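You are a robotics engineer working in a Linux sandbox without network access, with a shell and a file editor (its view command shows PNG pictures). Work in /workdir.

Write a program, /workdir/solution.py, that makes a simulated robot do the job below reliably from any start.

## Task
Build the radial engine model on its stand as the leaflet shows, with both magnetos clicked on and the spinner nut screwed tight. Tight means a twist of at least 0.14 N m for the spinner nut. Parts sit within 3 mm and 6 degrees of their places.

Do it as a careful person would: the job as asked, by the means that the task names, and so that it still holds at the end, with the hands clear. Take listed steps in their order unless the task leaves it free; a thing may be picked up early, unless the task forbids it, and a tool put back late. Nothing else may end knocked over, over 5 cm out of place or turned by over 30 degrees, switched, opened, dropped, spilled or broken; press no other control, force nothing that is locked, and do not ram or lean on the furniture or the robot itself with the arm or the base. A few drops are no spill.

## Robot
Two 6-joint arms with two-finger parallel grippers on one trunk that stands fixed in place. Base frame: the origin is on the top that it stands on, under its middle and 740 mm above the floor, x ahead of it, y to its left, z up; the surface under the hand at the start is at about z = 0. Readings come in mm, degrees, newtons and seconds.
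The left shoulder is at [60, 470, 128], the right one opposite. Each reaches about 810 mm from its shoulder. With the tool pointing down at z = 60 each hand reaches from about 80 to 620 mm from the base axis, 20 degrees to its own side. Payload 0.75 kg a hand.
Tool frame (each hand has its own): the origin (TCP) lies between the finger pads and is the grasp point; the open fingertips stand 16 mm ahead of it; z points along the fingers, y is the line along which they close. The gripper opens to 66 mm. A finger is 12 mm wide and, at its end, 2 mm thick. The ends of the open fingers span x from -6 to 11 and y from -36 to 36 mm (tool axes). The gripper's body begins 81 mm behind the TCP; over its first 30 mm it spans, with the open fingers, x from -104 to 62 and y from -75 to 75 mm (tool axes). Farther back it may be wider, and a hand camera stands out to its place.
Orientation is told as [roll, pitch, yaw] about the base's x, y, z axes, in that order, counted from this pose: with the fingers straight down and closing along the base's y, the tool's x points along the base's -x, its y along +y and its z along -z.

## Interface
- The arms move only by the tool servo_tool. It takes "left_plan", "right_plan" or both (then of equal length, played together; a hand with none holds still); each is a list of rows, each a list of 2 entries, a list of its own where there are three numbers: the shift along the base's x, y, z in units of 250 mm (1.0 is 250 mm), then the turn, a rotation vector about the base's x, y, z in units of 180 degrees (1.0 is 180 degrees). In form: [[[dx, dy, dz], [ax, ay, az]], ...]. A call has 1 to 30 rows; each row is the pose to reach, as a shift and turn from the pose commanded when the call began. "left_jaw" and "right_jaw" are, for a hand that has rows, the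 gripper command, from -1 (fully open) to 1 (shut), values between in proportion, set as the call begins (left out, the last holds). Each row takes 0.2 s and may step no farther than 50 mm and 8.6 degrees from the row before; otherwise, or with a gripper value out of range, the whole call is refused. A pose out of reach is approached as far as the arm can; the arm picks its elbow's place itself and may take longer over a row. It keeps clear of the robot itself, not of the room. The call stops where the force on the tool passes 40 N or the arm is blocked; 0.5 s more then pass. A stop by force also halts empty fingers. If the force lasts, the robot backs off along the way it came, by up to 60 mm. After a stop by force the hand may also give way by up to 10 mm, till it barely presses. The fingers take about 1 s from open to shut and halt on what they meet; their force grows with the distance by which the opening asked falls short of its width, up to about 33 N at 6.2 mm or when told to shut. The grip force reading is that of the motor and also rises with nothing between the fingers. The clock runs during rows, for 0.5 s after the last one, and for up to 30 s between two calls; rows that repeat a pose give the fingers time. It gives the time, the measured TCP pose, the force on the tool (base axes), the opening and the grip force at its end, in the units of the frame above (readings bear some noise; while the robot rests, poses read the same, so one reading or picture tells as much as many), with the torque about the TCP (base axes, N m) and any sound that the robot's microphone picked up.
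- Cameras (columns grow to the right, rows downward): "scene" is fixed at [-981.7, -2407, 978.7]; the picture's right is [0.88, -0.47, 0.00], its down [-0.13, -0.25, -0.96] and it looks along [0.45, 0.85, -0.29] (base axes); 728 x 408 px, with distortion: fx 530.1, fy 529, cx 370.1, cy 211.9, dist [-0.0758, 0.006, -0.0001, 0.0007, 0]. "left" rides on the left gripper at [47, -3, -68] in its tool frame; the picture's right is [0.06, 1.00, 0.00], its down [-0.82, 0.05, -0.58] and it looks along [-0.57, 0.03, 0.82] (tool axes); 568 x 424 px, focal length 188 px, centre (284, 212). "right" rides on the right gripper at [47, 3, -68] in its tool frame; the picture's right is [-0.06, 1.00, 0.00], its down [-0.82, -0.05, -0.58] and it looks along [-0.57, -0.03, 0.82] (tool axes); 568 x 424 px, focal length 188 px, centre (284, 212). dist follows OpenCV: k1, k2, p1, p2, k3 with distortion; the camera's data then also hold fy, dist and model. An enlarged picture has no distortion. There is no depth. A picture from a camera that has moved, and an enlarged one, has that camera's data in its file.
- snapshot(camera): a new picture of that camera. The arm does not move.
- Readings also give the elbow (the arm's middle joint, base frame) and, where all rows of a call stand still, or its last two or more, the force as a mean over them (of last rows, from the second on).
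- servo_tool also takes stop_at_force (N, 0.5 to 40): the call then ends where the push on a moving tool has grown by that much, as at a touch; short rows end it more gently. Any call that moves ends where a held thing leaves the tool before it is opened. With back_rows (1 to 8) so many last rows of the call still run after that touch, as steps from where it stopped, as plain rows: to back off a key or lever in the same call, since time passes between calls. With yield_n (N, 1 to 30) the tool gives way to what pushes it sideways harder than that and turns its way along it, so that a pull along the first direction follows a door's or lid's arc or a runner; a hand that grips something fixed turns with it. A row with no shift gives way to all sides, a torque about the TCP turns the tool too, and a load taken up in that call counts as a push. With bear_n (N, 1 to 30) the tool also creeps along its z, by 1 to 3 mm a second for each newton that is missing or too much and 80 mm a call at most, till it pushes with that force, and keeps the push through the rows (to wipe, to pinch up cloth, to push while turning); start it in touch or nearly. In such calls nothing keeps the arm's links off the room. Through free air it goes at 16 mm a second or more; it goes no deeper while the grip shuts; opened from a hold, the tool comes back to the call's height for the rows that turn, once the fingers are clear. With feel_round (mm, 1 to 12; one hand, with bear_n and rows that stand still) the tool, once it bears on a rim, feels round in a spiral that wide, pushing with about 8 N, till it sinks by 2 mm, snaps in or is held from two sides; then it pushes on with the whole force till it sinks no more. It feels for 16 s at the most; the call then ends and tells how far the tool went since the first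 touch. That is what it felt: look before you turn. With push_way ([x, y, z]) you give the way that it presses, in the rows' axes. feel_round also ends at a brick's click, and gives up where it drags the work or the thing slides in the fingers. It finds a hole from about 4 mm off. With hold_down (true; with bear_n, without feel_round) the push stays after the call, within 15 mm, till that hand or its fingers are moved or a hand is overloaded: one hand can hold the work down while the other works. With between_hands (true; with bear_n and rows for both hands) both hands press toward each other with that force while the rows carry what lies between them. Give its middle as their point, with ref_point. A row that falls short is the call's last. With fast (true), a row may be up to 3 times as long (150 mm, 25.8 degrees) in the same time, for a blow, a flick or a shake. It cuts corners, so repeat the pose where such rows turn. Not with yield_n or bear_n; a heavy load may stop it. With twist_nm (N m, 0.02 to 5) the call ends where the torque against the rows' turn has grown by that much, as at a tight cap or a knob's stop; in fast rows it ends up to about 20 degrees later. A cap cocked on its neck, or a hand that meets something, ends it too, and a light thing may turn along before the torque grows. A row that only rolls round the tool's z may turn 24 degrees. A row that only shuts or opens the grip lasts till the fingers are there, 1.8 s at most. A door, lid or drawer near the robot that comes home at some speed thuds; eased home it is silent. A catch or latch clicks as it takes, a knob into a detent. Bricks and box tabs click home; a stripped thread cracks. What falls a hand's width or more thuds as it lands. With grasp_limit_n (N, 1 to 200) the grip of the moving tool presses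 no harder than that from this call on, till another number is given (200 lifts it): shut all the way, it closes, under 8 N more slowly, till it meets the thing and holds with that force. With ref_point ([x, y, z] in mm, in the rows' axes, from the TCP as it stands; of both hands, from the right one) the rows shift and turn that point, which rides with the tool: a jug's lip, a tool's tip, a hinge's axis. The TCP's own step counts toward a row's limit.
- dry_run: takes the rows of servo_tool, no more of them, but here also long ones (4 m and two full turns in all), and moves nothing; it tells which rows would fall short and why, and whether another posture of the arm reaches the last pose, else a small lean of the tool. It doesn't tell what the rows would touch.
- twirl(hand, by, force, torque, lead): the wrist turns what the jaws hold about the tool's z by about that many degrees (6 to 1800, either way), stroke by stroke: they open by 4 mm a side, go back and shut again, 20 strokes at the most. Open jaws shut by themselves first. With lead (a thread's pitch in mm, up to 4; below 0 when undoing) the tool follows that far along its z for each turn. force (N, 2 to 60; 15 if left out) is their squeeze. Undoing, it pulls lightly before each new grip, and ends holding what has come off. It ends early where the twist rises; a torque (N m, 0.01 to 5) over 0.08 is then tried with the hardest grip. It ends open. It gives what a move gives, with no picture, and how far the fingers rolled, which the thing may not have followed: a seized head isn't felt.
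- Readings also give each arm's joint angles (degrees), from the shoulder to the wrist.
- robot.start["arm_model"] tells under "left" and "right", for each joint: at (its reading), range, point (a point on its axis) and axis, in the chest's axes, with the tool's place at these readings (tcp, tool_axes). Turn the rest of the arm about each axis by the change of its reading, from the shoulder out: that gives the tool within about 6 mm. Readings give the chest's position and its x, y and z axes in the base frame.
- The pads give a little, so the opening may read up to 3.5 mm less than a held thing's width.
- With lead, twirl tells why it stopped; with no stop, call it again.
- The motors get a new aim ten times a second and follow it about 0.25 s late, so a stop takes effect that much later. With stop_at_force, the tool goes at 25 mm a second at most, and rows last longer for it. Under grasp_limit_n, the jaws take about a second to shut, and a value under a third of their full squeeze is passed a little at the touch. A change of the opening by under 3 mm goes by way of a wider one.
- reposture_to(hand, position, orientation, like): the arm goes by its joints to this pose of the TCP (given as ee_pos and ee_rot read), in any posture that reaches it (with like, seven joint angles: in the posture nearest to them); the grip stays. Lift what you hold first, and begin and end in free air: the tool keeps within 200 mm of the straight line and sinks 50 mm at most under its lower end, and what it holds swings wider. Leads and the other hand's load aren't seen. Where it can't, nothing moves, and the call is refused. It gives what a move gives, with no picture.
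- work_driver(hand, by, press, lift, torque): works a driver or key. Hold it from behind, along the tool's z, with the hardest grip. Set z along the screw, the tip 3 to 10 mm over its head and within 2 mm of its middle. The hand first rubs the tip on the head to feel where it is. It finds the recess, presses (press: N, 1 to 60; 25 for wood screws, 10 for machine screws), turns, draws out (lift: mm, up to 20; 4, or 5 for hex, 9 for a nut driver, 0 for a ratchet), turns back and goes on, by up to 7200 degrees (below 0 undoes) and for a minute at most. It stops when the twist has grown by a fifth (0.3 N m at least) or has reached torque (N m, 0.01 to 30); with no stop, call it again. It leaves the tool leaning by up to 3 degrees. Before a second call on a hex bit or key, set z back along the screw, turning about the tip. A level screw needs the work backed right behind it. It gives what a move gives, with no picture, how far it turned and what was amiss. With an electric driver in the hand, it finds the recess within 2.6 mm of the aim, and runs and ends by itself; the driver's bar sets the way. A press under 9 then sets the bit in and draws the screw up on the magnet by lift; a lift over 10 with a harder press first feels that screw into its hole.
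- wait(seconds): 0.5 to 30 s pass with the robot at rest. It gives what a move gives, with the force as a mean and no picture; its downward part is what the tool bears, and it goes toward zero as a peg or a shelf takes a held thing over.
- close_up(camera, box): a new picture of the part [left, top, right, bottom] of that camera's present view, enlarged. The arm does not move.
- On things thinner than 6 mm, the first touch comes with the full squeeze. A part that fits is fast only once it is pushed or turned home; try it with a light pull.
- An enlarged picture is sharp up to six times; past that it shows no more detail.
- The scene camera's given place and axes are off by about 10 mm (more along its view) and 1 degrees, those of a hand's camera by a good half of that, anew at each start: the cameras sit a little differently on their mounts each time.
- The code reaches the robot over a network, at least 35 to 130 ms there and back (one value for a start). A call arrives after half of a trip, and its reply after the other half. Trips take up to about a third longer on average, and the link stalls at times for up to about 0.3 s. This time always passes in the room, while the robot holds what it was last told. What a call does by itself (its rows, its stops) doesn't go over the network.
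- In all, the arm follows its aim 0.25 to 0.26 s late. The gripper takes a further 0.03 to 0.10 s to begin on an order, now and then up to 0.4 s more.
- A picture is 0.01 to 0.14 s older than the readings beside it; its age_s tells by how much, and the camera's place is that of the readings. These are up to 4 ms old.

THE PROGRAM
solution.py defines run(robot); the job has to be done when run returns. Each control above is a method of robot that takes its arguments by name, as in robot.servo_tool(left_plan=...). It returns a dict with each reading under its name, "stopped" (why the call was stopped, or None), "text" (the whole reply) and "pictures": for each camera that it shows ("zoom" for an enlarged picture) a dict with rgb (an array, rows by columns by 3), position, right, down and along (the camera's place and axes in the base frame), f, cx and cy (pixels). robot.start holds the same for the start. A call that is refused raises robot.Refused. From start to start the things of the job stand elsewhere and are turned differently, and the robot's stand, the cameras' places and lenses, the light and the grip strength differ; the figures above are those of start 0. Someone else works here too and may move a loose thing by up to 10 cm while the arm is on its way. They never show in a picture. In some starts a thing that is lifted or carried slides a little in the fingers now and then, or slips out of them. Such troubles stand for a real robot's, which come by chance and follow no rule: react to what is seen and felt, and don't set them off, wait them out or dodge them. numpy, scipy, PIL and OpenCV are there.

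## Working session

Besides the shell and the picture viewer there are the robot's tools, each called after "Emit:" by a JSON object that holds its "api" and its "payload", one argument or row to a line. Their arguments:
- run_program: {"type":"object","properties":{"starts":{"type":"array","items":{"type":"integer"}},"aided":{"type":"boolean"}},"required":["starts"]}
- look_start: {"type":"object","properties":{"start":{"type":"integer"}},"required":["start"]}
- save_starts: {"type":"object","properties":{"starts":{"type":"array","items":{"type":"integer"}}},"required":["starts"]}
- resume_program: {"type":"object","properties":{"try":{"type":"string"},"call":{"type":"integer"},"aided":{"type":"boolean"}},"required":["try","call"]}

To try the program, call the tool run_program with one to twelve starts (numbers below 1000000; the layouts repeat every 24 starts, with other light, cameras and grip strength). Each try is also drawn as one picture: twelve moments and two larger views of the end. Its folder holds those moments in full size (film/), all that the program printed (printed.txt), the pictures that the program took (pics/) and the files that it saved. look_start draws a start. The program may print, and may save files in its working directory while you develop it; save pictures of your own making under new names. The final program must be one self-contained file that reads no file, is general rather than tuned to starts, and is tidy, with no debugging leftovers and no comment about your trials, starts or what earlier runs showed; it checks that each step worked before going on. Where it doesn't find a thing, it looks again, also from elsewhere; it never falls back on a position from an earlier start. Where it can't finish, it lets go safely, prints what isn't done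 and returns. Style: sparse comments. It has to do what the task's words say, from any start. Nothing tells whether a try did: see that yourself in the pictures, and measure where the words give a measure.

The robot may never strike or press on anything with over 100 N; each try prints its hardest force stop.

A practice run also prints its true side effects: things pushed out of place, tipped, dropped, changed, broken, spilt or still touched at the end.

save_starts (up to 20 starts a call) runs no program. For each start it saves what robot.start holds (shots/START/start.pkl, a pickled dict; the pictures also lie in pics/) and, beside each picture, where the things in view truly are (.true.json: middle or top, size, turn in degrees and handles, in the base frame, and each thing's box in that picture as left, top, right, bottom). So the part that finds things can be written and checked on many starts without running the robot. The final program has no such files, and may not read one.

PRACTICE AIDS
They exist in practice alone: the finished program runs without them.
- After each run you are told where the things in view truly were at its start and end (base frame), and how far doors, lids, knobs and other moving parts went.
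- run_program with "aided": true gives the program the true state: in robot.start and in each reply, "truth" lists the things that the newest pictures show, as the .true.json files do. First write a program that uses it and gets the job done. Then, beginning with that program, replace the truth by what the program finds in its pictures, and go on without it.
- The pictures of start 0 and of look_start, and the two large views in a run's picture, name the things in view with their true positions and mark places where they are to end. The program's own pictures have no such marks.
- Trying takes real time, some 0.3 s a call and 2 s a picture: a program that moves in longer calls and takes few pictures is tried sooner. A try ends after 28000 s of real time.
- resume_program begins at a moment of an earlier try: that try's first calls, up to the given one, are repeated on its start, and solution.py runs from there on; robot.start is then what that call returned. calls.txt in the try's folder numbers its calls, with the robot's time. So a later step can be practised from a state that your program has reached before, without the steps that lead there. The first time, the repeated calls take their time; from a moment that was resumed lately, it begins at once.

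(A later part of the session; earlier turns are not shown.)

```bash
cd /workdir/dev; cat src/80_work.py
```

```text
# ---------------------------------------------------------------- handling

NUDGES = EYE, EYE, flat(0.8, 0, 1.5), flat(-0.8, 0, -1.5), flat(0.5, 1), flat(-0.5, -1)
PITCH = 1.25  # of the spinner nut's thread
ROUND_NUT = 43.0  # the opening at which the fingers turn freely round it
TIGHT, TIGHT_ENOUGH = 0.22, 0.17  # N m: the twist aimed at, and the least that will do where the fingers slip


def pick(bench, kind):
    """Takes up the handiest loose part of a kind; one that sits badly on the stand comes first."""
    sources = [thing for thing in bench.loose(kind) if thing.raised][:1] or bench.loose(kind)
    planner = Planner(bench, kind, sources[0] if len(sources) == 1 else None)
    plan = planner.onward(planner.ways, sources)
    arm, grip, thing, taken = plan.arm, plan.grip, plan.source, plan.taken
    note("PICK", kind.name, plan.cost, arm.name, grip.cost, thing.pose[:2, 3], "relay" * (plan.target.seat is None))  #dbg
    bench.snags[arm, grip, thing, taken] += 3
    tool = thing.pose @ kind.turns[taken] @ grip.tool
    out = norm(tool[:2, 3] - bench.use(arm).shoulder[:2])
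    if out < 200:
        bench.travel(arm, parking(arm), grip.width + grip.spread)
        if not all(arm.allows(pose) for pose in (tool, *approach(thing, tool))):
            bench.snags[arm, grip, thing, taken] = np.inf
            raise Trouble(f"the {kind.name} lies too near the robot")
    bench.travel(arm, approach(thing, tool)[-1], grip.width + grip.spread)
    if thing.raised:
        see_stand(bench, arm)
    seen = locate_seated(bench, arm, thing) if thing.raised else see_lying(bench, arm, thing)
    if seen is None:
        bench.lose(thing)
        raise Trouble(f"the {kind.name} is not where it was")
    change, thing.pose = untwist(inv(thing.pose) @ seen), seen
    if norm(change[:3]) > 8 or abs(change[5]) > 8:
        bench.snags[arm, grip, thing, taken] -= 3
        return
    tool = seen @ kind.turns[taken] @ grip.tool
    way = approach(thing, tool)[-1 if out < 155 else 0:]  # beside the arm's foot there is no room to settle low
    arm.glide(shift(z=12) @ way[0], rest=0)
    arm.settle(way[0], PAD, 0.075 * grip.spread)
    arm.glide(tool, step=5, start=way[0])
    miss = untwist(inv(tool) @ arm.pose())  #dbg
    if arm.pose()[2, 3] - tool[2, 3] > 5:
        arm.glide(*way)
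        raise Trouble(f"the fingers did not get round the {kind.name}")
    arm.jaws(0)
    note("  grasp", miss, untwist(inv(tool) @ arm.pose()), arm.gap, arm.reading("gripper_force"))  #dbg
    if not 0.7 * grip.width < arm.gap < grip.width + 4:
        arm.jaws(max(arm.gap, grip.width) + grip.spread)
        arm.glide(*way)
        if not thing.raised:
            bench.lose(thing)
        raise Trouble(f"the fingers did not shut on the {kind.name} as they should")
    hold = inv(arm.pose()) @ seen @ kind.turns[taken]
    hold[1, 3] = inv(grip.tool)[1, 3]
    arm.held, arm.grip, arm.hold = thing, grip, shift(*PAD) @ turn(x=grip.roll) @ shift(*-PAD) @ hold
    arm.misses = 0
    arm.glide(*way, rest=1)
    see_held(bench, arm)


def height_over(arm, goal):
    return arm.held.kind.height(arm.pose() @ arm.hold, goal)


def lower(arm, goal, start, end, step, **options):
    """Moves the held part from one height over its goal to another; gives the height it has got to."""
    start, end = (goal @ shift(z=z) @ inv(arm.hold) for z in (start, end))
    arm.glide(end, step=step, start=start, **options)
    note("  lower", (inv(goal) @ end @ arm.hold)[2, 3], untwist(inv(goal) @ arm.pose() @ arm.hold), arm.reading("force"), arm.gap)  #dbg
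    return height_over(arm, goal)


def wiggle(arm, goal, aim):
    """Frees a part that jams on the shaft by circling it a little; gives the height it has got to."""
    circles = [flat(1.2 * cosine, 1.2 * sine, 3 * cosine * sine, aim) for cosine, sine, _ in radial(range(0, 720, 45))]
    arm.play([arm.joints_for(goal @ step @ inv(arm.hold)) for step in circles + [shift(z=aim)] * 3])
    note("  wiggle", aim, untwist(inv(goal) @ arm.pose() @ arm.hold), arm.reading("force"))  #dbg
    return height_over(arm, goal)


def let_go(bench, arm, pose):
    """Opens the fingers as wide as there is room, and leaves the part at that pose."""
    thing, obstacles = arm.held, bench.obstacles(arm, [arm.held])
    gaps = arm.grip.width + np.array([22, 16, 11, RELEASE])
    rooms = np.array([clearance(arm.balls(arm.joints(), hand_balls(gap)), obstacles, 3) for gap in gaps])
    thing.pose, arm.held = pose, None
    arm.jaws(gaps[np.argmax(rooms > rooms[-1] - 0.3)])
    way = approach(thing, arm.pose())
    arm.glide(shift(z=8) @ arm.pose(), step=4, rest=0)
    arm.glide(*way, step=15)
    arm.anchor(0.5)


def set_down(bench, arm, goal):
    place = Thing(arm.held.kind, goal)
    bench.travel(arm, approach(place, goal @ inv(arm.hold))[-1])
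    see_held(bench, arm)
    arm.glide(approach(place, goal @ inv(arm.hold))[0], rest=0)
    lower(arm, goal, 18, -2, 3)
    let_go(bench, arm, goal)


def press_home(bench, arm, goal):
    """Presses ever harder on a magneto until it is heard to snap on."""
    depth = -3
    while "snap" not in bench.link.heard and depth > -26 and height_over(arm, goal) < 4:
        lower(arm, goal, depth, depth - 4, 3)
        depth -= 4
    if depth < -3:
        lower(arm, goal, depth, -3, 5, lead=0)
    return "snap" in bench.link.heard


def insert(bench, arm, goal):
    """Lowers the held part onto its seat; tells whether it got there."""
    kind = arm.held.kind
    height = aim = kind.entry + 5
    bottom = kind.rest - 3
    arm.settle(goal @ shift(z=aim) @ inv(arm.hold), moved(arm.hold, kind.key), 0.35)
    bench.link.heard = ""
    while aim > bottom and height < aim + 6:
        start, aim = aim, aim - 15 if aim > bottom + 20 else bottom
        height = lower(arm, goal, start, aim, 2.5 if start > kind.entry else 4)
        if kind.on_shaft and aim + 6 < height < kind.entry - 0.5:
            height = wiggle(arm, goal, aim)
    if kind is MAGNETO:
        return press_home(bench, arm, goal)
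    for _ in range(3):
        see_held(bench, arm, goal)
        off = untwist(inv(goal) @ arm.pose() @ arm.hold)
        note("  down", kind.name, height_over(arm, goal), off)  #dbg
        if height_over(arm, goal) > kind.rest + (4 if kind is CYLINDER else 2.5):
            return False
        if not kind.period or (abs(off[5]) < 2 and norm(off[3:5]) < 5):
            if kind is IGNITION:  # so that the opening fingers do not sink onto its tube
                lower(arm, goal, bottom, 0, 3, lead=0)
            return kind is not SPINNER or start_thread(arm, goal)
        lower(arm, goal, kind.rest + 2, bottom, 2)
    return False


def spin(arm, seat, hold, start, end):
    """Turns the hand about the shaft, from one angle and height to another."""
    steps = np.linspace(start, end, int(abs(end[0] - start[0]) / 6.5) + 2)[1:]
    return arm.play([arm.joints_for(seat @ flat(0, 0, *step) @ inv(hold)) for step in steps])


def start_thread(arm, goal):
    """Gives the spinner nut its first stroke; false if a light pull then shows that it is still loose."""
    yaw = -sweep(arm, goal @ shift(z=SPINNER.rest + 6), arm.hold, -1)
    turned, height = goal @ turn(z=yaw), SPINNER.rest + PITCH * yaw / 360
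    if spin(arm, goal, arm.hold, (0, SPINNER.rest - 3), (yaw, height - 2)):
        before = height_over(arm, turned)
        if lower(arm, turned, height - 2, height + 6, 2) > before + 3.5:
            spin(arm, goal, arm.hold, (yaw, height + 6), (0, 20))
            return False
        lower(arm, turned, height + 6, height, 3, lead=0)
        arm.jaws(ROUND_NUT)
        spin(arm, goal, arm.hold, (yaw, height), (0, height + 3))
    return True


def mount(bench, arm, place, turned):
    """Puts the held part on its seat. It stays in the hand if the stand has been moved or the part has slid."""
    thing, kind, seat, planned = arm.held, place.kind, place.seat @ turned, arm.hold
    over = place.pose @ turned @ shift(z=kind.over) @ inv(arm.hold)
    if not kind.on_shaft:
        rise, back = max(150 - seat[2, 3] - kind.over, 0), -radial(arm.heading(over[:3, 3]))
        lookout = bench.first_clear(arm, (shift(*(far * back + rise * UP)) @ over for far in (0, 30, 60, 90) if rise))
        bench.travel(arm, over if lookout is None else lookout)
        if norm((see_stand(bench, arm) @ seat - place.pose)[:2, 3]) > 5:
            return
    bench.travel(arm, over)
    while True:
        arm.glide(bench.stand @ seat @ shift(z=kind.entry + 18) @ inv(planned), step=7)
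        see_held(bench, arm)
        goal = see_stand(bench, arm) @ seat
        if arm.misses == len(NUDGES):
            raise Trouble(f"the {kind.name} does not go onto its seat")
        if norm((goal - place.pose)[:2, 3]) > 8 or tilt_of(inv(planned) @ arm.hold) > 7:
            return
        if insert(bench, arm, goal @ NUDGES[arm.misses]):
            break
        arm.misses += 1
    thing.seat = place.seat
    let_go(bench, arm, bench.stand @ seat @ shift(z=6 * (kind is SPINNER)))
    if kind not in (MAGNETO, SPINNER):
        check_seated(bench, arm, thing)


def check_seated(bench, arm, thing):
    doubts = []
    for seen in itertools.islice(sightings(bench, arm, thing), 2):
        off = inv(thing.pose) @ seen
        askew = tilt_of(off) > 5 or (thing.kind.period and abs(yaw_of(off)) > 4)
        if norm(off[:2, 3]) < 2.6 and off[2, 3] < 3 and not askew:
            return
        doubts.append(seen)
    if not doubts:
        bench.lose(thing)
        raise Trouble(f"the {thing.kind.name} is not on the stand")
    thing.pose, thing.seat = doubts[0], None
    raise Trouble(f"the {thing.kind.name} does not sit right")


def deliver(bench, arm):
    """Mounts the held part, or lays it where it can be taken better."""
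    kind, direct = arm.held.kind, arm.misses < len(NUDGES)
    plan = Planner(bench, kind, arm.held).onward([(arm, Grip(inv(arm.hold), arm.grip.width))], [], direct)
    note("DELIVER", plan.cost, plan.target.pose[:3, 3])  #dbg
    if plan.target.seat is None:
        set_down(bench, arm, plan.target.pose @ kind.turns[plan.given])
    else:
        mount(bench, arm, plan.target, kind.turns[plan.given])


def work_on(bench, kind, done, steps):
    """Takes up and delivers parts of a kind, from whatever state the last step has left, until done."""
    last = Trouble(f"the {kind.name} could not be mounted")
    while bench.holder() or not done():
        if not steps:
            raise last
        steps -= 1
        checkpoint(bench)  #dbg
        try:
            if bench.holder():
                check_held(bench, bench.holder())
                deliver(bench, bench.holder())
                continue
            search(bench, kind)
            if bench.loose(kind):
                pick(bench, kind)
            else:
                last, steps = Trouble(f"no {kind.name} was found"), 0
        except Trouble as trouble:
            note("TROUBLE", trouble)  #dbg
            print(f"Setback: {trouble}.")
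            last = trouble


def add_part(bench, kind):
    free = len(bench.free_seats(kind))
    work_on(bench, kind, lambda: len(bench.free_seats(kind)) < free, 16)


def make_room(bench):
    """Lays the propeller aside if it lies so near the stand that the cylinders would bar the way to it."""
    def clear():
        return all(norm((thing.pose - bench.stand)[:2, 3]) > 142 for thing in bench.loose(PROPELLER))

    with contextlib.suppress(Trouble):
        work_on(bench, PROPELLER, clear, 3)


def screw(arm, seat, grip, height):
    """Turns the spinner nut down from that height, stroke by stroke, until it is tight; gives the last twist."""
    hold, yaw, turned, twists = inv(grip.tool), 0, 0, [0] * 4

    def turn_by(angle, sink=0.0):
        nonlocal yaw, height
        start, yaw, height = (yaw, height), yaw + angle, max(height - sink, 0)
        if not spin(arm, seat, hold, start, (yaw, height)):
            raise Trouble("the hand was stopped while it turned the spinner nut")
        note("  turn", angle, height, untwist(inv(seat @ turn(z=yaw)) @ arm.pose() @ hold), arm.reading("wrist_torque"), arm.gap)  #dbg
        if arm.gap < 0.7 * grip.width:
            raise Trouble("the fingers have slipped off the spinner nut")
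        return arm.reading("wrist_torque")[2]

    def tight():
        return np.mean(twists[-2:]) > TIGHT or np.mean(twists[-5:]) > TIGHT_ENOUGH

    friction = np.mean([turn_by(-10) for _ in range(6)])
    while not tight():
        if turned > 360 * (SPINNER.rest + 3) / PITCH:
            raise Trouble("the spinner nut does not come tight")
        arm.anchor(0.5)
        turn_by(sweep(arm, seat @ flat(0, 0, yaw, height), hold, 1))
        arm.jaws(0)
        room = max(sweep(arm, seat @ flat(0, 0, yaw, height), hold, -1), 5)
        while room and not tight():
            angle = min(room, 100 if height > 2.5 else 12 if max(twists[-2:]) < 0.4 * TIGHT else 6)
            twists.append(turn_by(-angle, PITCH * angle / 360) - friction)
            room, turned = room - angle, turned + angle
        arm.jaws(ROUND_NUT)
    note("TIGHT", friction, np.array(twists[-10:]), turned)  #dbg
    turn_by(-yaw, -3)
    return np.mean(twists[-2:])


def tighten(bench):
    checkpoint(bench)  #dbg
    nut = next(thing for thing in bench.things if thing.kind is SPINNER)
    planner = Planner(bench, SPINNER, nut)
    plan = planner.easiest(planner.ways, [], [Thing(SPINNER, bench.stand @ nut.seat, nut.seat)])
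    if not plan.arm:
        raise Trouble("the spinner nut is out of reach")
    arm, grip, turned = bench.use(plan.arm), plan.grip, nut.seat @ SPINNER.turns[plan.given]
    bench.travel(arm, bench.stand @ turned @ shift(z=35) @ grip.tool, ROUND_NUT)
    seat = see_stand(bench, arm) @ turned
    height = nut_height(bench, arm, nut)
    ready = seat @ shift(z=height + 12) @ grip.tool
    if norm((arm.pose() - ready)[:3, 3]) > 35:
        bench.travel(arm, shift(z=23) @ ready, ROUND_NUT)
    arm.glide(ready, rest=0)
    arm.settle(ready, PAD, 0.5)
    arm.glide(shift(z=-12) @ ready, step=4, start=ready)
    try:
        torque = screw(arm, seat, grip, height)
    finally:
        arm.held, arm.grip = nut, grip
        let_go(bench, arm, bench.stand @ nut.seat)
    if nut_height(bench, arm, nut) > 2.8:
        raise Trouble("the spinner nut is not screwed home")
    return torque


def nut_height(bench, arm, nut):
    for seen in sightings(bench, arm, nut):
        return np.clip(seen[2, 3] - nut.seat[2, 3], 0, SPINNER.rest)
    bench.lose(nut)
    raise Trouble("the spinner nut is not on the shaft")


def build(bench):
    for kind in KINDS:
        while bench.free_seats(kind):
            if kind is CYLINDER:
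                make_room(bench)
            add_part(bench, kind)
    print(f"The engine is built, and the spinner nut is tightened to about {tighten(bench):.2f} N m.")


def prepare(bench):
    calibrate(bench)
    survey(bench)


def persist(step, bench):
    for tries_left in (3, 2, 1, 0):
        try:
            return step(bench)
        except Trouble as trouble:
            note("TROUBLE", trouble)  #dbg
            if not tries_left:
                raise
            print(f"Setback: {trouble}.")


def withdraw(bench):
    """Lays down whatever a hand still holds, and takes the hands clear."""
    for arm in bench.arms:
        check_held(bench, arm)
        if arm.held:
            kind, way = arm.held.kind, (arm, Grip(inv(arm.hold), arm.grip.width))
            plan = Planner(bench, kind, arm.held).easiest([way], [], sum(free_places(bench, kind, [arm.held]), []))
            if plan.target is None:
                raise Trouble(f"there is no place to lay the {kind.name} down")
            set_down(bench, arm, plan.target.pose @ kind.turns[plan.given])
        bench.park(arm)


def run(robot):
    bench = Bench(robot)
    try:
        persist(prepare, bench)
        persist(build, bench)
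    except Trouble as trouble:
        missing = [f"mounting the {kind.name}" for kind in KINDS if bench.stand is None or bench.free_seats(kind)]
        print(f"Stopped: {trouble}. Not done: {', '.join([*missing, 'tightening the spinner nut'])}.")
    try:
        persist(withdraw, bench)
    except Trouble as trouble:
        print(f"The hands are not clear: {trouble}.")
```

```bash
cd /workdir/dev; cat src/35_find.py src/27_kinds.py
```

```text
# ---------------------------------------------------------------- finding

LYING = (8, 8, 1, 0.2, 0.2, 8)
SETTLED = (1.2, 1.2, 0.7, 0.2, 0.2, 1)
TABLE = np.mgrid[20:700:2.5, -480:700:2.5, 0:1].reshape(3, -1).T


def open_places(view, scenery):
    """The points of the table that a view shows steeply enough."""
    places = TABLE[unit(view.eye - TABLE)[:, 2] > 0.58]
    return places[view.shows(places + 12 * UP, scenery, 12)]


def guesses(view, kind, places):
    """Poses at which colours and edges in one view suggest this kind of part, with their scores."""
    found, spots = [], kind.spots[:8]
    for yaw in np.arange(0, kind.period, 330 / kind.shape.size) if kind.period and not kind.marks else (0,):
        left, misses = places, np.zeros(len(places))
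        for k, (colour, spot) in enumerate(spots):
            if len(left):
                misses += 1 - view.painted(colour, left + moved(turn(z=yaw), spot))
                keep = misses < 0.8 + 0.28 * (k + 1)
                left, misses = left[keep], misses[keep]
        cells = left // 70 @ [100, 1, 0]
        for cell in np.unique(cells):
            here = left[cells == cell]
            points, _, normals = view.outline(kind.shape, flat(*here.mean(0)[:2], yaw))
            if len(points) > 20:
                every = len(points) // 70 + 1
                pixels = view.pixels(here[:, None] + moved(turn(z=yaw), points[::every]))
                scores = edge_match(view.slopes(1.6), pixels, normals[::every])
                scores *= 1 - misses[cells == cell] / len(spots)
                found.append((scores.max(), flat(*here[scores.argmax(), :2], yaw)))
    return found


def best_turn(views, marks, body, pose, yaws, others=()):
    """The pose, turned about its axis so that its marks lie best on edges."""
    poses, scores = [pose @ turn(z=yaw) for yaw in yaws], np.zeros(len(yaws))
    for view, (k, turned) in itertools.product(views, enumerate(poses)):
        points, pixels, normals = view.outline(marks, turned, others)
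        shown = ~body.hides(points, moved(inv(turned), view.eye))
        if shown.any():
            scores[k] += shown.sum() * edge_match(view.slopes(0.8), pixels[None, shown], normals[shown])[0]
    return poses[scores.argmax()]


def fit_lying(views, kind, pose, others, widths):
    fit = Fit(views, kind.shape, pose, LYING, widths, others)
    if kind.marks:
        turned = best_turn(views, kind.marks, kind.shape, fit.pose, range(-90, 90, 3), others)
        pose = shift(z=pose[2, 3] - turned[2, 3]) @ turned
        fit = Fit(views, kind.shape, pose, LYING, widths, others)
    return fit.pose


def evidence(view, kind, pose, others):
    """How clearly a view shows the part at this pose, and how much of it is in sight."""
    match, count = view.match(kind.shape, pose, others)
    spots = moved(pose, [spot for _, spot in kind.spots])
    glare = view.tones(view.pixels(spots)[:, None]).max((1, 2)) > 240
    seen = view.shows(spots, others) & ~glare
    paint = [view.painted((*colour[:2], (-9, 9)), spot[None])[0] for (colour, _), spot in zip(kind.spots, spots)]
    return match * np.sqrt((paint @ seen + 0.5) / (seen.sum() + 0.5)), count


def overlap(kind, pose, shape, other):
    return shape.distance(moved(inv(other) @ pose, kind.balls[:, :3]), kind.balls[:, 3], 0) < -3.5


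def find(kind, views, scenery, number):
    """The likeliest poses of parts of one kind on the table, best first, each with its evidence."""
    found = sorted((guess for view in views for guess in guesses(view, kind, open_places(view, scenery))),
                   key=lambda guess: -guess[0])
    tried, judged = [], []
    for _, pose in found:
        if len(tried) > 6 + 3 * number:
            break
        if any(norm(pose[:2, 3] - p[:2, 3]) < 9 and abs(wrap(yaw_of(pose) - yaw_of(p))) < 25 for p in tried):
            continue
        tried.append(pose)
        middle = moved(pose, kind.shape.middle)
        near = [view for view in views if view.shows(moved(pose, kind.balls[:, :3]), scenery).mean() > 0.6]
        near = sorted(near, key=lambda view: norm(view.eye - middle))[:3]
        if near:
            pose = fit_lying(near, kind, pose, scenery, (3, 2, 1.5))
            scores, counts = np.transpose([evidence(view, kind, Fit([view], kind.shape, pose, SETTLED, (1.5, 1),
                                                                    scenery).pose, scenery) for view in near])
            weights = counts / norm([view.eye - middle for view in near], axis=1) ** 3 + 1e-12
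            judged.append((np.average(scores, weights=weights), flat(*pose[:2, 3], yaw_of(pose))))
    kept = []
    for score, pose in sorted(judged, key=lambda guess: -guess[0]):
        if not any(overlap(kind, pose, *other) for other in scenery + [(kind.shape, p) for _, p in kept]):
            kept.append((score, pose))
    return kept


def lattice(reach, step):
    """Shifts in the x-y plane."""
    return np.mgrid[-reach:reach + 0.01:step, -reach:reach + 0.01:step, 0:1].reshape(3, -1).T


def hunt(view, shape, poses, steps, others):
    """Each pose, shifted by the step that lays its outline best on edges; the best of them first."""
    found = []
    for pose in poses:
        points, _, normals = view.outline(shape, pose, others)
        if len(points):
            every = len(points) // 200 + 1
            pixels = view.pixels(steps[:, None] + moved(pose, points[::every]))
            scores = edge_match(view.slopes(2.5), pixels, normals[::every])
            found.append((scores.max(), len(points), shift(*steps[scores.argmax()]) @ pose))
    few = max((count for _, count, _ in found), default=0) / 4
    return [pose for _, _, pose in sorted(found, key=lambda guess: -guess[0] * guess[1] / (guess[1] + few))]


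def pin_down(view, kind, expected, poses, steps, slack, others, seat, about=None):
    """The evidence for a part, and its pose: near the expected one, unless it shows far better near another.

    Poses sunk into the seat, if one is given, do not count.
    """
    def judge(pose, widths=(5, 3, 2, 1.5)):
        pose = Fit([view], kind.shape, pose, slack, widths, others, about).pose
        return *evidence(view, kind, pose, others), pose

    bar, _, pose = max(judge(expected), judge(expected, (2, 1.5)), key=lambda judged: judged[0])
    best = bar, pose
    for score, count, pose in map(judge, hunt(view, kind.shape, poses, steps, others)[:5] if bar < 0.55 else ()):
        worth = 0.9 * score - 3 / (count + 1) - 0.003 * norm(untwist(inv(expected) @ pose))
        if worth > bar and (seat is None or kind.height(pose, seat) > -2):
            bar, best = worth, (score, pose)
    return best


def find_leaflet(views):
    places = np.mgrid[430:660:4, -160:360:4, 0:1].reshape(3, -1).T
    scores = np.zeros(len(places))
    for view, band in itertools.product(views, range(-2, 5)):
        here = places[:, 1] // 80 == band
        points, _, normals = view.outline(LEAFLET, shift(*places[here].mean(0)))
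        if len(points):
            pixels = view.pixels(places[here, None] + points)
            scores[here] += len(points) * edge_match(view.slopes(1.6), pixels, normals)
    fit = Fit(views, LEAFLET, shift(*places[scores.argmax()]), LYING, (8, 5, 3, 2))
    note("leaflet", untwist(fit.pose), fit.quality)  #dbg
    return flat(*fit.pose[:2, 3], yaw_of(fit.pose))


def find_wall(views, nearest):
    """Where the table ends on the left: the first long edge beyond the arm's foot."""
    edge = Shape()
    edge.line((180, 0, 0), (660, 0, 0), 40)
    ys = np.arange(nearest - 10, nearest + 250, 2)
    matches, counts = np.moveaxis([[view.match(edge, shift(y=y)) for view in views] for y in ys], 2, 0)
    scores = (matches * counts).sum(1) / (counts.sum(1) + 10)
    note("wall", scores.max(), ys[scores > 0.75 * scores.max()])  #dbg
    return ys[np.argmax(scores > 0.75 * scores.max())]

# Colours, as ranges of log(red / blue), of the tint from green to purple, and of the log brightness over the ground.
BLACK = (-0.12, 0.25), (-0.04, 0.05), (-9, -0.4)
GREY = (-0.12, 0.2), (-0.02, 0.04), (-0.45, 9)
CHROME = (-0.12, 0.45), (-0.08, 0.04), (-0.6, 9)  # it mirrors the mat and the wood
BLUE = (-0.45, -0.16), (-0.07, 0.02), (-0.4, 9)
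BRASS = (0.6, 1.6), (-0.5, -0.2), (-9, 9)
COPPER = (0.58, 1.4), (-0.17, 0.02), (-9, 9)
BROWN = (0.35, 0.8), (0.03, 0.13), (-9, 0)
RED = (0.8, 2.0), (0.28, 0.8), (-9, 9)

PAD = np.array([4.0, 0.0, 11.0])  # where the fingers press, in tool axes


class Grip:
    """The tool's pose in a part's axes, the part's width there, and how much another grip is preferred.

    spread is how much wider than the part the fingers open to take it, roll how far they tip it as they shut.
    """

    def __init__(self, tool, width, cost=0.0, spread=12.0, roll=0.0):
        self.tool, self.width, self.cost, self.spread, self.roll = tool, width, cost, spread, roll


class Kind:
    """A kind of part.

    seats are its places on the stand. It is lowered onto one from the height over, first meets the stand
    at the height entry and is let go at the height rest. spots are points on it with their colours, period
    is the turn after which it looks the same (0 if it is round), marks are the edges that tell how a nearly
    round part is turned, and key is the mouth of its hole.
    """

    def __init__(self, name, shape, seats, heights, grips, spots, period=0, marks=None, key=(0, 0, 0)):
        self.name, self.shape, self.seats = name, shape, seats
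        self.over, self.entry, self.rest = heights
        self.grips, self.spots, self.period, self.marks, self.key = grips, spots, period, marks, key
        self.turns = [turn(z=yaw) for yaw in range(0, 360, period or 15)]
        cells = np.unique(shape.corners // 6, axis=0, return_index=True)[1]
        points = np.vstack([shape.corners[cells], shape.points[::5], [solid[1] for solid in shape.solids]])
        self.balls = np.c_[points, np.ones(len(points))]
        self.on_shaft = self.entry > 15

    def height(self, pose, seat):
        return (moved(inv(seat) @ pose, self.key) - self.key)[2]


class Thing:
    """A part at a pose, with its seat on the stand if it is mounted there."""

    def __init__(self, kind, pose, seat=None):
        self.kind, self.pose, self.seat = kind, pose, seat

    @property
    def raised(self):
        return self.pose[2, 3] > 18


def grips(x, y, tips, width, yaws, leans=(-30, -20, -10, 0, 10, 20, 28, 36), rolls=(0,), cost=0.0):
    """Ways to hold a part at x, y with the fingertips at that height on it."""
    heights = [tips + 5 * abs(sine) + (15.6 - PAD[2]) * cosine for cosine, sine, _ in radial(leans)]
    return [Grip(shift(x, y, z + abs(roll) / 12) @ pointing(yaw, lean) @ turn(x=roll) @ shift(*-PAD), width,
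                 cost + (lean / 18) ** 2 + abs(roll) / 3 + (12 - spread) / 2, spread, roll)
            for yaw in yaws for roll in rolls for lean, z in zip(leans, heights) for spread in (12, 7)]


def dots(colour, r, z, n):
    return [(colour, point) for point in r * radial(around(n)) + z * UP]


EXHAUST = Kind("exhaust ring", exhaust_shape(), [shift(z=21.8)], (134, 8, 7.5),
               grips(77.9, 0, 2.2, 12, (90, -90)), dots(BROWN, 78, 6, 8))
CYLINDER = Kind("cylinder", cylinder_shape(), [turn(z=90 + 40 * k) @ shift(59.2, 0, 33.9) for k in range(9)],
                (45, 11, 0),
                grips(17, 0, 9, 26.5, (180,)) + grips(17, 0, 9, 26.5, (0,), cost=2)
                + grips(-27, 0, 7, 12, (0, 180), (-20, 0, 20), range(-36, 37, 12), cost=6),
                [(BLACK, (-9, 0, 14)), (BLACK, (-1, 0, 14)), (GREY, (-22, 0, 14)), (GREY, (-33, 0, 14)),
                 (GREY, (18, 7, 18)), (GREY, (18, -7, 18))], 360, key=(-28.2, 0, 7))
CRANKCASE = Kind("front crankcase", crankcase_shape(), [shift(z=51.4)], (104, 86, 0),
                 grips(0, 0, 18.5, 34, range(-45, 46, 15)), dots(BLUE, 32, 14, 6) + dots(BLUE, 10, 28, 2),
                 180, crankcase_marks())
IGNITION = Kind("ignition ring", ignition_shape(), [shift(z=59.4)], (96, 8, 0),
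                grips(0, 52, 10.5, 13, (90, -90)) + grips(0, 51, 11.5, 13, (0, 180), cost=0.5),
                dots(COPPER, 46.7, 3.5, 8) + dots(COPPER, 44.8, 3.5, 16) + dots(COPPER, 48.6, 3.5, 16),
                180, ignition_marks())
MAGNETO = Kind("magneto", magneto_shape(), [shift(x, 0, 67.3) for x in (29, -29)], (40, 7, 0),
               grips(0, 0, 7, 16, (0,)), dots(RED, 4, 11, 4))
GEAR = Kind("gear housing", gear_shape(), [shift(z=81.4)], (74, 56, 0),
            grips(0, 0, 2.5, 37, (0,)), dots(GREY, 8, 21.7, 3) + dots(GREY, 13, 11, 4))
SPACER = Kind("brass spacer", spacer_shape(), [shift(z=103.4)], (52, 34, 0),
              grips(0, 0, 3, 18, (0,)), dots(BRASS, 5.5, 8, 4))
PROPELLER = Kind("propeller", propeller_shape(), [shift(z=115.4)], (40, 22, 0),
                 grips(0, 0, 4, 28, (-27, -14, 0, 14, 27), rolls=(-6, 0, 6))
                 + grips(0, 0, 4, 28, (-39, 39), rolls=(-12, -6, 0, 6, 12), cost=4),
                 [(COPPER, (x, 0, 7)) for x in (-30, 30, -52, 52, -74, 74)], 180)
SPINNER = Kind("spinner nut", spinner_shape(), [shift(z=129.4)], (27, 9, 7),
               grips(0, 0, 3.5, 27, (0,)) + grips(3.5, 0, 3.5, 27, (0,), (-30, -20), cost=4), dots(CHROME, 6, 16, 4))
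KINDS = EXHAUST, CYLINDER, CRANKCASE, IGNITION, MAGNETO, GEAR, SPACER, PROPELLER, SPINNER
```

```bash
cd /workdir/dev; cat src/60_bench.py src/65_calib.py
```

```text
# ---------------------------------------------------------------- the bench

MARGIN = 14.0  # kept from everything while travelling
FOOT_RADIUS = 105.0
JOINT_WEIGHTS = np.array([7, 7, 5.5, 3.5, 4, 2.5])  # about how far a degree of each joint moves the hand


def block(xs, ys, zs):
    shape = Shape()
    shape.box(xs, ys, zs)
    return shape


def post(*steps):
    shape = Shape()
    for radius, top in steps:
        shape.lathe([(radius, -20), (radius, top)])
    return shape


MAST = post((50, 75), (22, 700))
ARM_FOOT = post((FOOT_RADIUS, 10), (78, 72), (52, 150))
HAND_BLOCK = block((-105, 65), (-76, 76), (-235, 16))
SIDE_WALL = block((-400, 1000), (0, 300), (0, 900))
BACK_WALL = block((0, 300), (-1200, 1200), (0, 900))
CLUTTER = block((-100, 900), (-900, 900), (-300, 38))


class Bench:
    """What is known of the workplace, and how to move through it."""

    def __init__(self, robot):
        self.link = Link(robot)
        self.arms = self.left, self.right = Arm(self.link, "left"), Arm(self.link, "right")
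        self.things, self.lost = [], []
        self.snags = collections.Counter()  # what speaks against grasps that were tried before
        self.stand = self.leaflet = None
        self.wall = self.left.shoulder[1] + FOOT_RADIUS

    def scenery(self, but=()):
        """Shapes and poses of all that stands on the bench."""
        known = [(MAST, EYE), (STAND, self.stand), (LEAFLET, self.leaflet)]
        known += [(ARM_FOOT, shift(*arm.shoulder[:2])) for arm in self.arms]
        known += [(thing.kind.shape, thing.pose) for thing in self.things if thing not in but]
        return [(shape, pose) for shape, pose in known if pose is not None]

    def holder(self):
        return next((arm for arm in self.arms if arm.held), None)

    def loose(self, kind):
        return [thing for thing in self.things if thing.kind is kind and thing.seat is None]

    def free_seats(self, kind):
        return [Thing(kind, self.stand @ seat, seat) for seat in kind.seats
                if not any(thing.seat is seat for thing in self.things)]

    def lose(self, thing):
        self.things.remove(thing)
        self.lost.append(thing)

    def model(self, but=()):
        """The stand with all that is mounted on it."""
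        shape = Shape()
        shape.add(STAND)
        for thing in self.things:
            if thing.seat is not None and thing not in but:
                shape.add(thing.kind.shape, inv(self.stand) @ thing.pose)
        return shape

    def move_stand(self, pose):
        for thing in self.things:
            if thing.raised:
                thing.pose = pose @ inv(self.stand) @ thing.pose
        self.stand = pose

    def obstacles(self, arm, but=(), parked=False):
        other = self.right if arm is self.left else self.left
        back = shift(470) @ turn(y=29) if self.leaflet is None else self.leaflet @ shift(200)
        known = self.scenery(but) + [(SIDE_WALL, shift(y=self.wall)), (BACK_WALL, back),
                                     (HAND_BLOCK, parking(other) if parked else other.pose())]
        return [(shape, inv(pose)) for shape, pose in known]

    def travel(self, arm, goal, gap=None):
        """Goes to a pose round all that is known, with whatever the hand holds."""
        obstacles, hand = self.obstacles(arm, [arm.held]), hand_balls(arm.gap)
        early = gap is not None and clearance(arm.balls(arm.joints(), hand_balls(gap)), obstacles, 50) > 40
        if early:
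            hand = np.vstack([hand, hand_balls(gap)])
        if arm.held:
            load = arm.held.kind.balls
            hand = np.vstack([hand, np.c_[moved(arm.hold, load[:, :3]), load[:, 3]]])
        ways = (route(arm, goal, hand, obstacles, margin) for margin in (MARGIN, 9, 5))
        way = next((way for way in ways if way is not None), None)
        if way is None:
            raise Trouble(f"the {arm.name} hand has no clear way")
        if not arm.go(way, gap if early else None):
            raise Trouble(f"the {arm.name} hand was stopped on its way")
        arm.anchor(0.35)
        if gap is not None and abs(arm.gap - gap) > 2:
            arm.jaws(gap)

    def park(self, arm):
        if norm((arm.pose() - parking(arm))[:3, 3]) > 30:
            self.travel(arm, parking(arm))

    def use(self, arm):
        self.park(self.right if arm is self.left else self.left)
        return arm

    def first_clear(self, arm, poses):
        """The first of these poses that the open hand can take."""
        obstacles, hand = self.obstacles(arm, [arm.held]), hand_balls(WIDEST)
        for pose in poses:
            if arm.leeway(pose) > 2 and clearance(arm.balls(arm.joints_for(pose), hand), obstacles, 25) > 20:
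                return pose
        return None

    def hover(self, arm, point, distance, swing):
        """Goes to look at a point of the table from as steeply above as the arm can get."""
        tries = itertools.product((0, 10, -10, 20, -20, 30, -30, 40, -40), (0, 30, -30, 60, -60, 90, -90))
        pose = self.first_clear(arm, (shift(*point[:2]) @ pointing(arm.heading(point) + swing + yaw, lean)
                                      @ shift(z=-distance)
                                      for lean, yaw in sorted(tries, key=lambda t: abs(t[0]) + abs(t[1]) / 4)))
        if pose is not None:
            self.travel(arm, pose, None if arm.held else WIDEST)
        return pose is not None

    def scan(self, arm, point, distance, swing):
        return [arm.look_wide()] if self.hover(arm, point, distance, swing) else []


def parking(arm):
    return shift(*(arm.shoulder + 250 * radial(5 * arm.side))[:2], 250) @ pointing(5 * arm.side)


def clearance(balls, obstacles, most=MARGIN):
    for shape, back in obstacles:
        most = shape.distance(moved(back, balls[:, :3]), balls[:, 3], most)
    return most


def lowest(balls):
    return (balls[:, 2] - balls[:, 3]).min()


def stations(arm, ends):
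    """Joint angles beside and above the straight way between two others."""
    found = []
    for q in np.linspace(*ends, 3):
        pose = arm.true_pose(q)
        out = (pose[:3, 3] - arm.shoulder) * [1, 1, 0]
        for pull, z in itertools.product((0, 0.3, 0.65, 1), (pose[2, 3] + 15, 130, 190, 250)):
            found.append(arm.joints_for(shift(*(pull * (380 * unit(out) - out) + (z - pose[2, 3]) * UP)) @ pose))
        found += [q + [aside, -back, 0, 0, back, 0] for aside in (-7, 0, 7) for back in (1, 6, 12)]
    return [q for q in found if (q > LOWEST).all() and (q < HIGHEST).all()]


def route(arm, goal, hand, obstacles, margin):
    """The shortest way that keeps the margin, except near its ends, as joint angles; None if there is none."""
    ends = [arm.joints(), arm.joints_for(goal)]
    rooms = [clearance(arm.balls(q, hand), obstacles) - 1 for q in ends]
    obstacles = obstacles + [(CLUTTER, shift(z=max(0, 54 - min(lowest(arm.balls(q, hand)) for q in ends))))]

    def clear(joints):
        needs = [min(margin, *(rooms + 0.15 * norm((q - ends) * JOINT_WEIGHTS, axis=1))) for q in joints]
        swept = np.vstack([arm.balls(q, hand) + [0, 0, 0, need] for q, need in zip(joints, needs)])
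        return clearance(swept, obstacles, 0) >= 0

    def between(a, b):
        return np.linspace(a, b, int(norm((a - b) * JOINT_WEIGHTS) / 12) + 3)

    if clear(between(*ends)):
        return ends[1:]
    nodes = np.array(ends + [q for q in stations(arm, ends) if clear([q])])
    lengths = norm((nodes[:, None] - nodes) * JOINT_WEIGHTS, axis=2) + 40
    checked = set()
    while len(checked) < 250:
        before = dijkstra(lengths, indices=1, return_predecessors=True)[1]
        if before[0] < 0:
            break
        way = [0]
        while way[-1] != 1:
            way.append(before[way[-1]])
        legs = [leg for leg in zip(way, way[1:]) if leg not in checked]
        if not legs:
            return nodes[way[1:]]
        a, b = min(legs, key=lambda leg: lengths[leg])
        checked.add((a, b))
        if not clear(between(nodes[a], nodes[b])):
            lengths[a, b] = lengths[b, a] = 0
    return None

# ---------------------------------------------------------------- calibration

ERROR_SLACK = np.array([1.5, 1, 1, 3, 3, 3, 1e-3, 0.15, 0.15, 0.3, 0.3, 1e-3,
                        4, 4, 4, 0.7, 0.7, 0.7, 4, 4, 4, 0.5, 0.5, 1e-3])
FREE = (30, 30, 30, 6, 6, 6)
STAND_SIGHTS = (  # arm, swing round the stand, lean, roll
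    ("left", 0, 20, 0), ("left", -45, 10, 0), ("left", 0, 0, 100), ("left", 0, -20, 0), ("left", 45, 10, 0),
    ("left", 0, 0, -100), ("right", 0, 32, 0), ("right", -35, 20, 0), ("right", 0, 35, 60), ("right", 0, 5, 0),
    ("right", 35, 20, 0), ("right", 0, 35, -60), ("left", 0, 0, 0))


def spot_stand(view):
    """The likeliest place of the stand by its colours: blue within black within brown, on a light bench."""
    step = 4
    grid = np.stack([*np.mgrid[-60:620:step, -340:480:step], np.full((170, 205), 32)], -1)
    seen = view.shows(grid.reshape(-1, 3)).reshape(grid.shape[:2]).astype(np.float32)
    logs = np.log(view.tones(view.pixels(grid)) + 8)
    distance = step * np.hypot(*np.mgrid[-32:33, -32:33])

    def band(values, inner, outer):
        kernel = ((distance >= inner) & (distance < outer)).astype(np.float32)
        kernel /= kernel.sum()
        share = cv2.filter2D(seen, -1, kernel)
        return np.where(share > 0.45, cv2.filter2D(values * seen, -1, kernel) / (share + 1e-6), np.nan)

    blue, light = logs[..., 2] - logs[..., 0], logs.mean(2)
    score = np.minimum.reduce([band(blue, 0, 36) - band(blue, 48, 66), band(blue, 48, 66) - band(blue, 72, 88),
                               (band(light, 104, 126) - band(light, 48, 88)) / 2])
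    score = np.nan_to_num(score, nan=-1)
    best = np.unravel_index(score.argmax(), score.shape)
    return flat(*grid[best][:2])


def fit_stand(view, pose, reach, any_yaw=False, others=()):
    """The stand as an arm that is not yet calibrated sees it."""
    pose = slide(view, STAND, pose, reach, others, (0.9, 0.95, 1, 1.05, 1.1), 3)[1]
    if any_yaw:
        fits = [Fit([view], STAND, pose @ turn(z=yaw), FREE, (6, 4, 2.5, 1.5), others) for yaw in range(0, 40, 8)]
        pose = max(fits, key=lambda fit: fit.quality).pose
    return Fit([view], STAND, pose, FREE, (6, 4, 3, 2, 1.5, 1), others)


class Calibration:
    """Joint offsets, flex, camera mounts and footing of the arms, from sights of the stand."""

    def __init__(self, arms, stand):
        self.arms, self.stand = arms, stand
        self.sights = []

    def add(self, view, fit):
        floor = np.diag(np.square([0.15] * 3 + [0.05] * 3))
        weight = np.linalg.cholesky(inv(inv(fit.stiffness + 1e-4 * np.eye(6)) + floor)).T
        self.sights.append((view, view.back @ fit.pose, weight))

    def misfits(self):
        for view, seen, weight in self.sights:
            view.place()
            found = view.pose @ seen
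            yield weight @ np.r_[found[:3, 3] - self.stand[:3, 3], untwist(found @ inv(self.stand))[3:]]

    def solve(self):
        def residuals(v):
            self.stand = flat(*v[:3])
            for arm, errors in zip(self.arms, v[3:].reshape(2, -1)):
                arm.errors = errors * ERROR_SLACK
            return np.concatenate([v[3:], *(m / (1 + m @ m / 30) ** 0.25 for m in self.misfits())])

        guess = np.concatenate([self.stand[:2, 3], [yaw_of(self.stand)], *(a.errors / ERROR_SLACK for a in self.arms)])
        residuals(least_squares(residuals, guess, method="lm", max_nfev=8 * len(guess)).x)


def first_sight(bench):
    left = bench.use(bench.left)
    for heading, out in ((-58, 400), (-75, 330), (-45, 330), (-65, 470)):
        bench.travel(left, shift(*(left.shoulder + out * radial(heading))[:2], 260) @ pointing(heading, 4), WIDEST)
        stand = spot_stand(left.look_wide())
        view = left.look(moved(stand, STAND.corners * 1.15))
        fit = fit_stand(view, stand, 40, any_yaw=True)
        note("spot", stand[:2, 3], fit.quality, fit.count)  #dbg
        if fit.quality > 0.58 and fit.count > 330:
            return view, fit
    raise Trouble("the stand was not found")


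def calibrate(bench):
    """Finds the stand, and from views all round it what each arm's readings are off by."""
    view, fit = first_sight(bench)
    bench.stand = flat(*fit.pose[:2, 3], yaw_of(fit.pose))
    calibration = Calibration(bench.arms, bench.stand)
    calibration.add(view, fit)
    for name, swing, lean, roll in STAND_SIGHTS:
        arm = bench.use(getattr(bench, name))
        middle = moved(bench.stand, 45 * UP)
        facing = pointing(arm.heading(middle) + swing, lean) @ turn(z=roll)
        poses = (shift(*(middle - moved(facing @ arm.mount(), far * UP))) @ facing for far in range(230, 520, 15))
        pose = bench.first_clear(arm, (pose for pose in poses if pose[2, 3] > 175))
        if pose is not None:
            bench.travel(arm, pose, WIDEST)
            view = arm.look(moved(bench.stand, STAND.corners * 1.15))
            fit = fit_stand(view, bench.stand, 50)
            if fit.quality < 0.58:
                raise Trouble("the stand is not where it was seen")
            calibration.add(view, fit)
            calibration.solve()
            bench.stand = calibration.stand
    note("misfits", np.array([norm(m) for m in calibration.misfits()]), abs(bench.right.errors / ERROR_SLACK).max())  #dbg
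    if max(norm(misfit) for misfit in calibration.misfits()) > 9:
        raise Trouble("the views of the stand disagree")
    views = [view for view, _, _ in calibration.sights]
    bench.stand = best_turn(views, STAND_MARKS, STAND, bench.stand, range(0, 360, 40))
    note("stand", untwist(bench.stand))  #dbg
```

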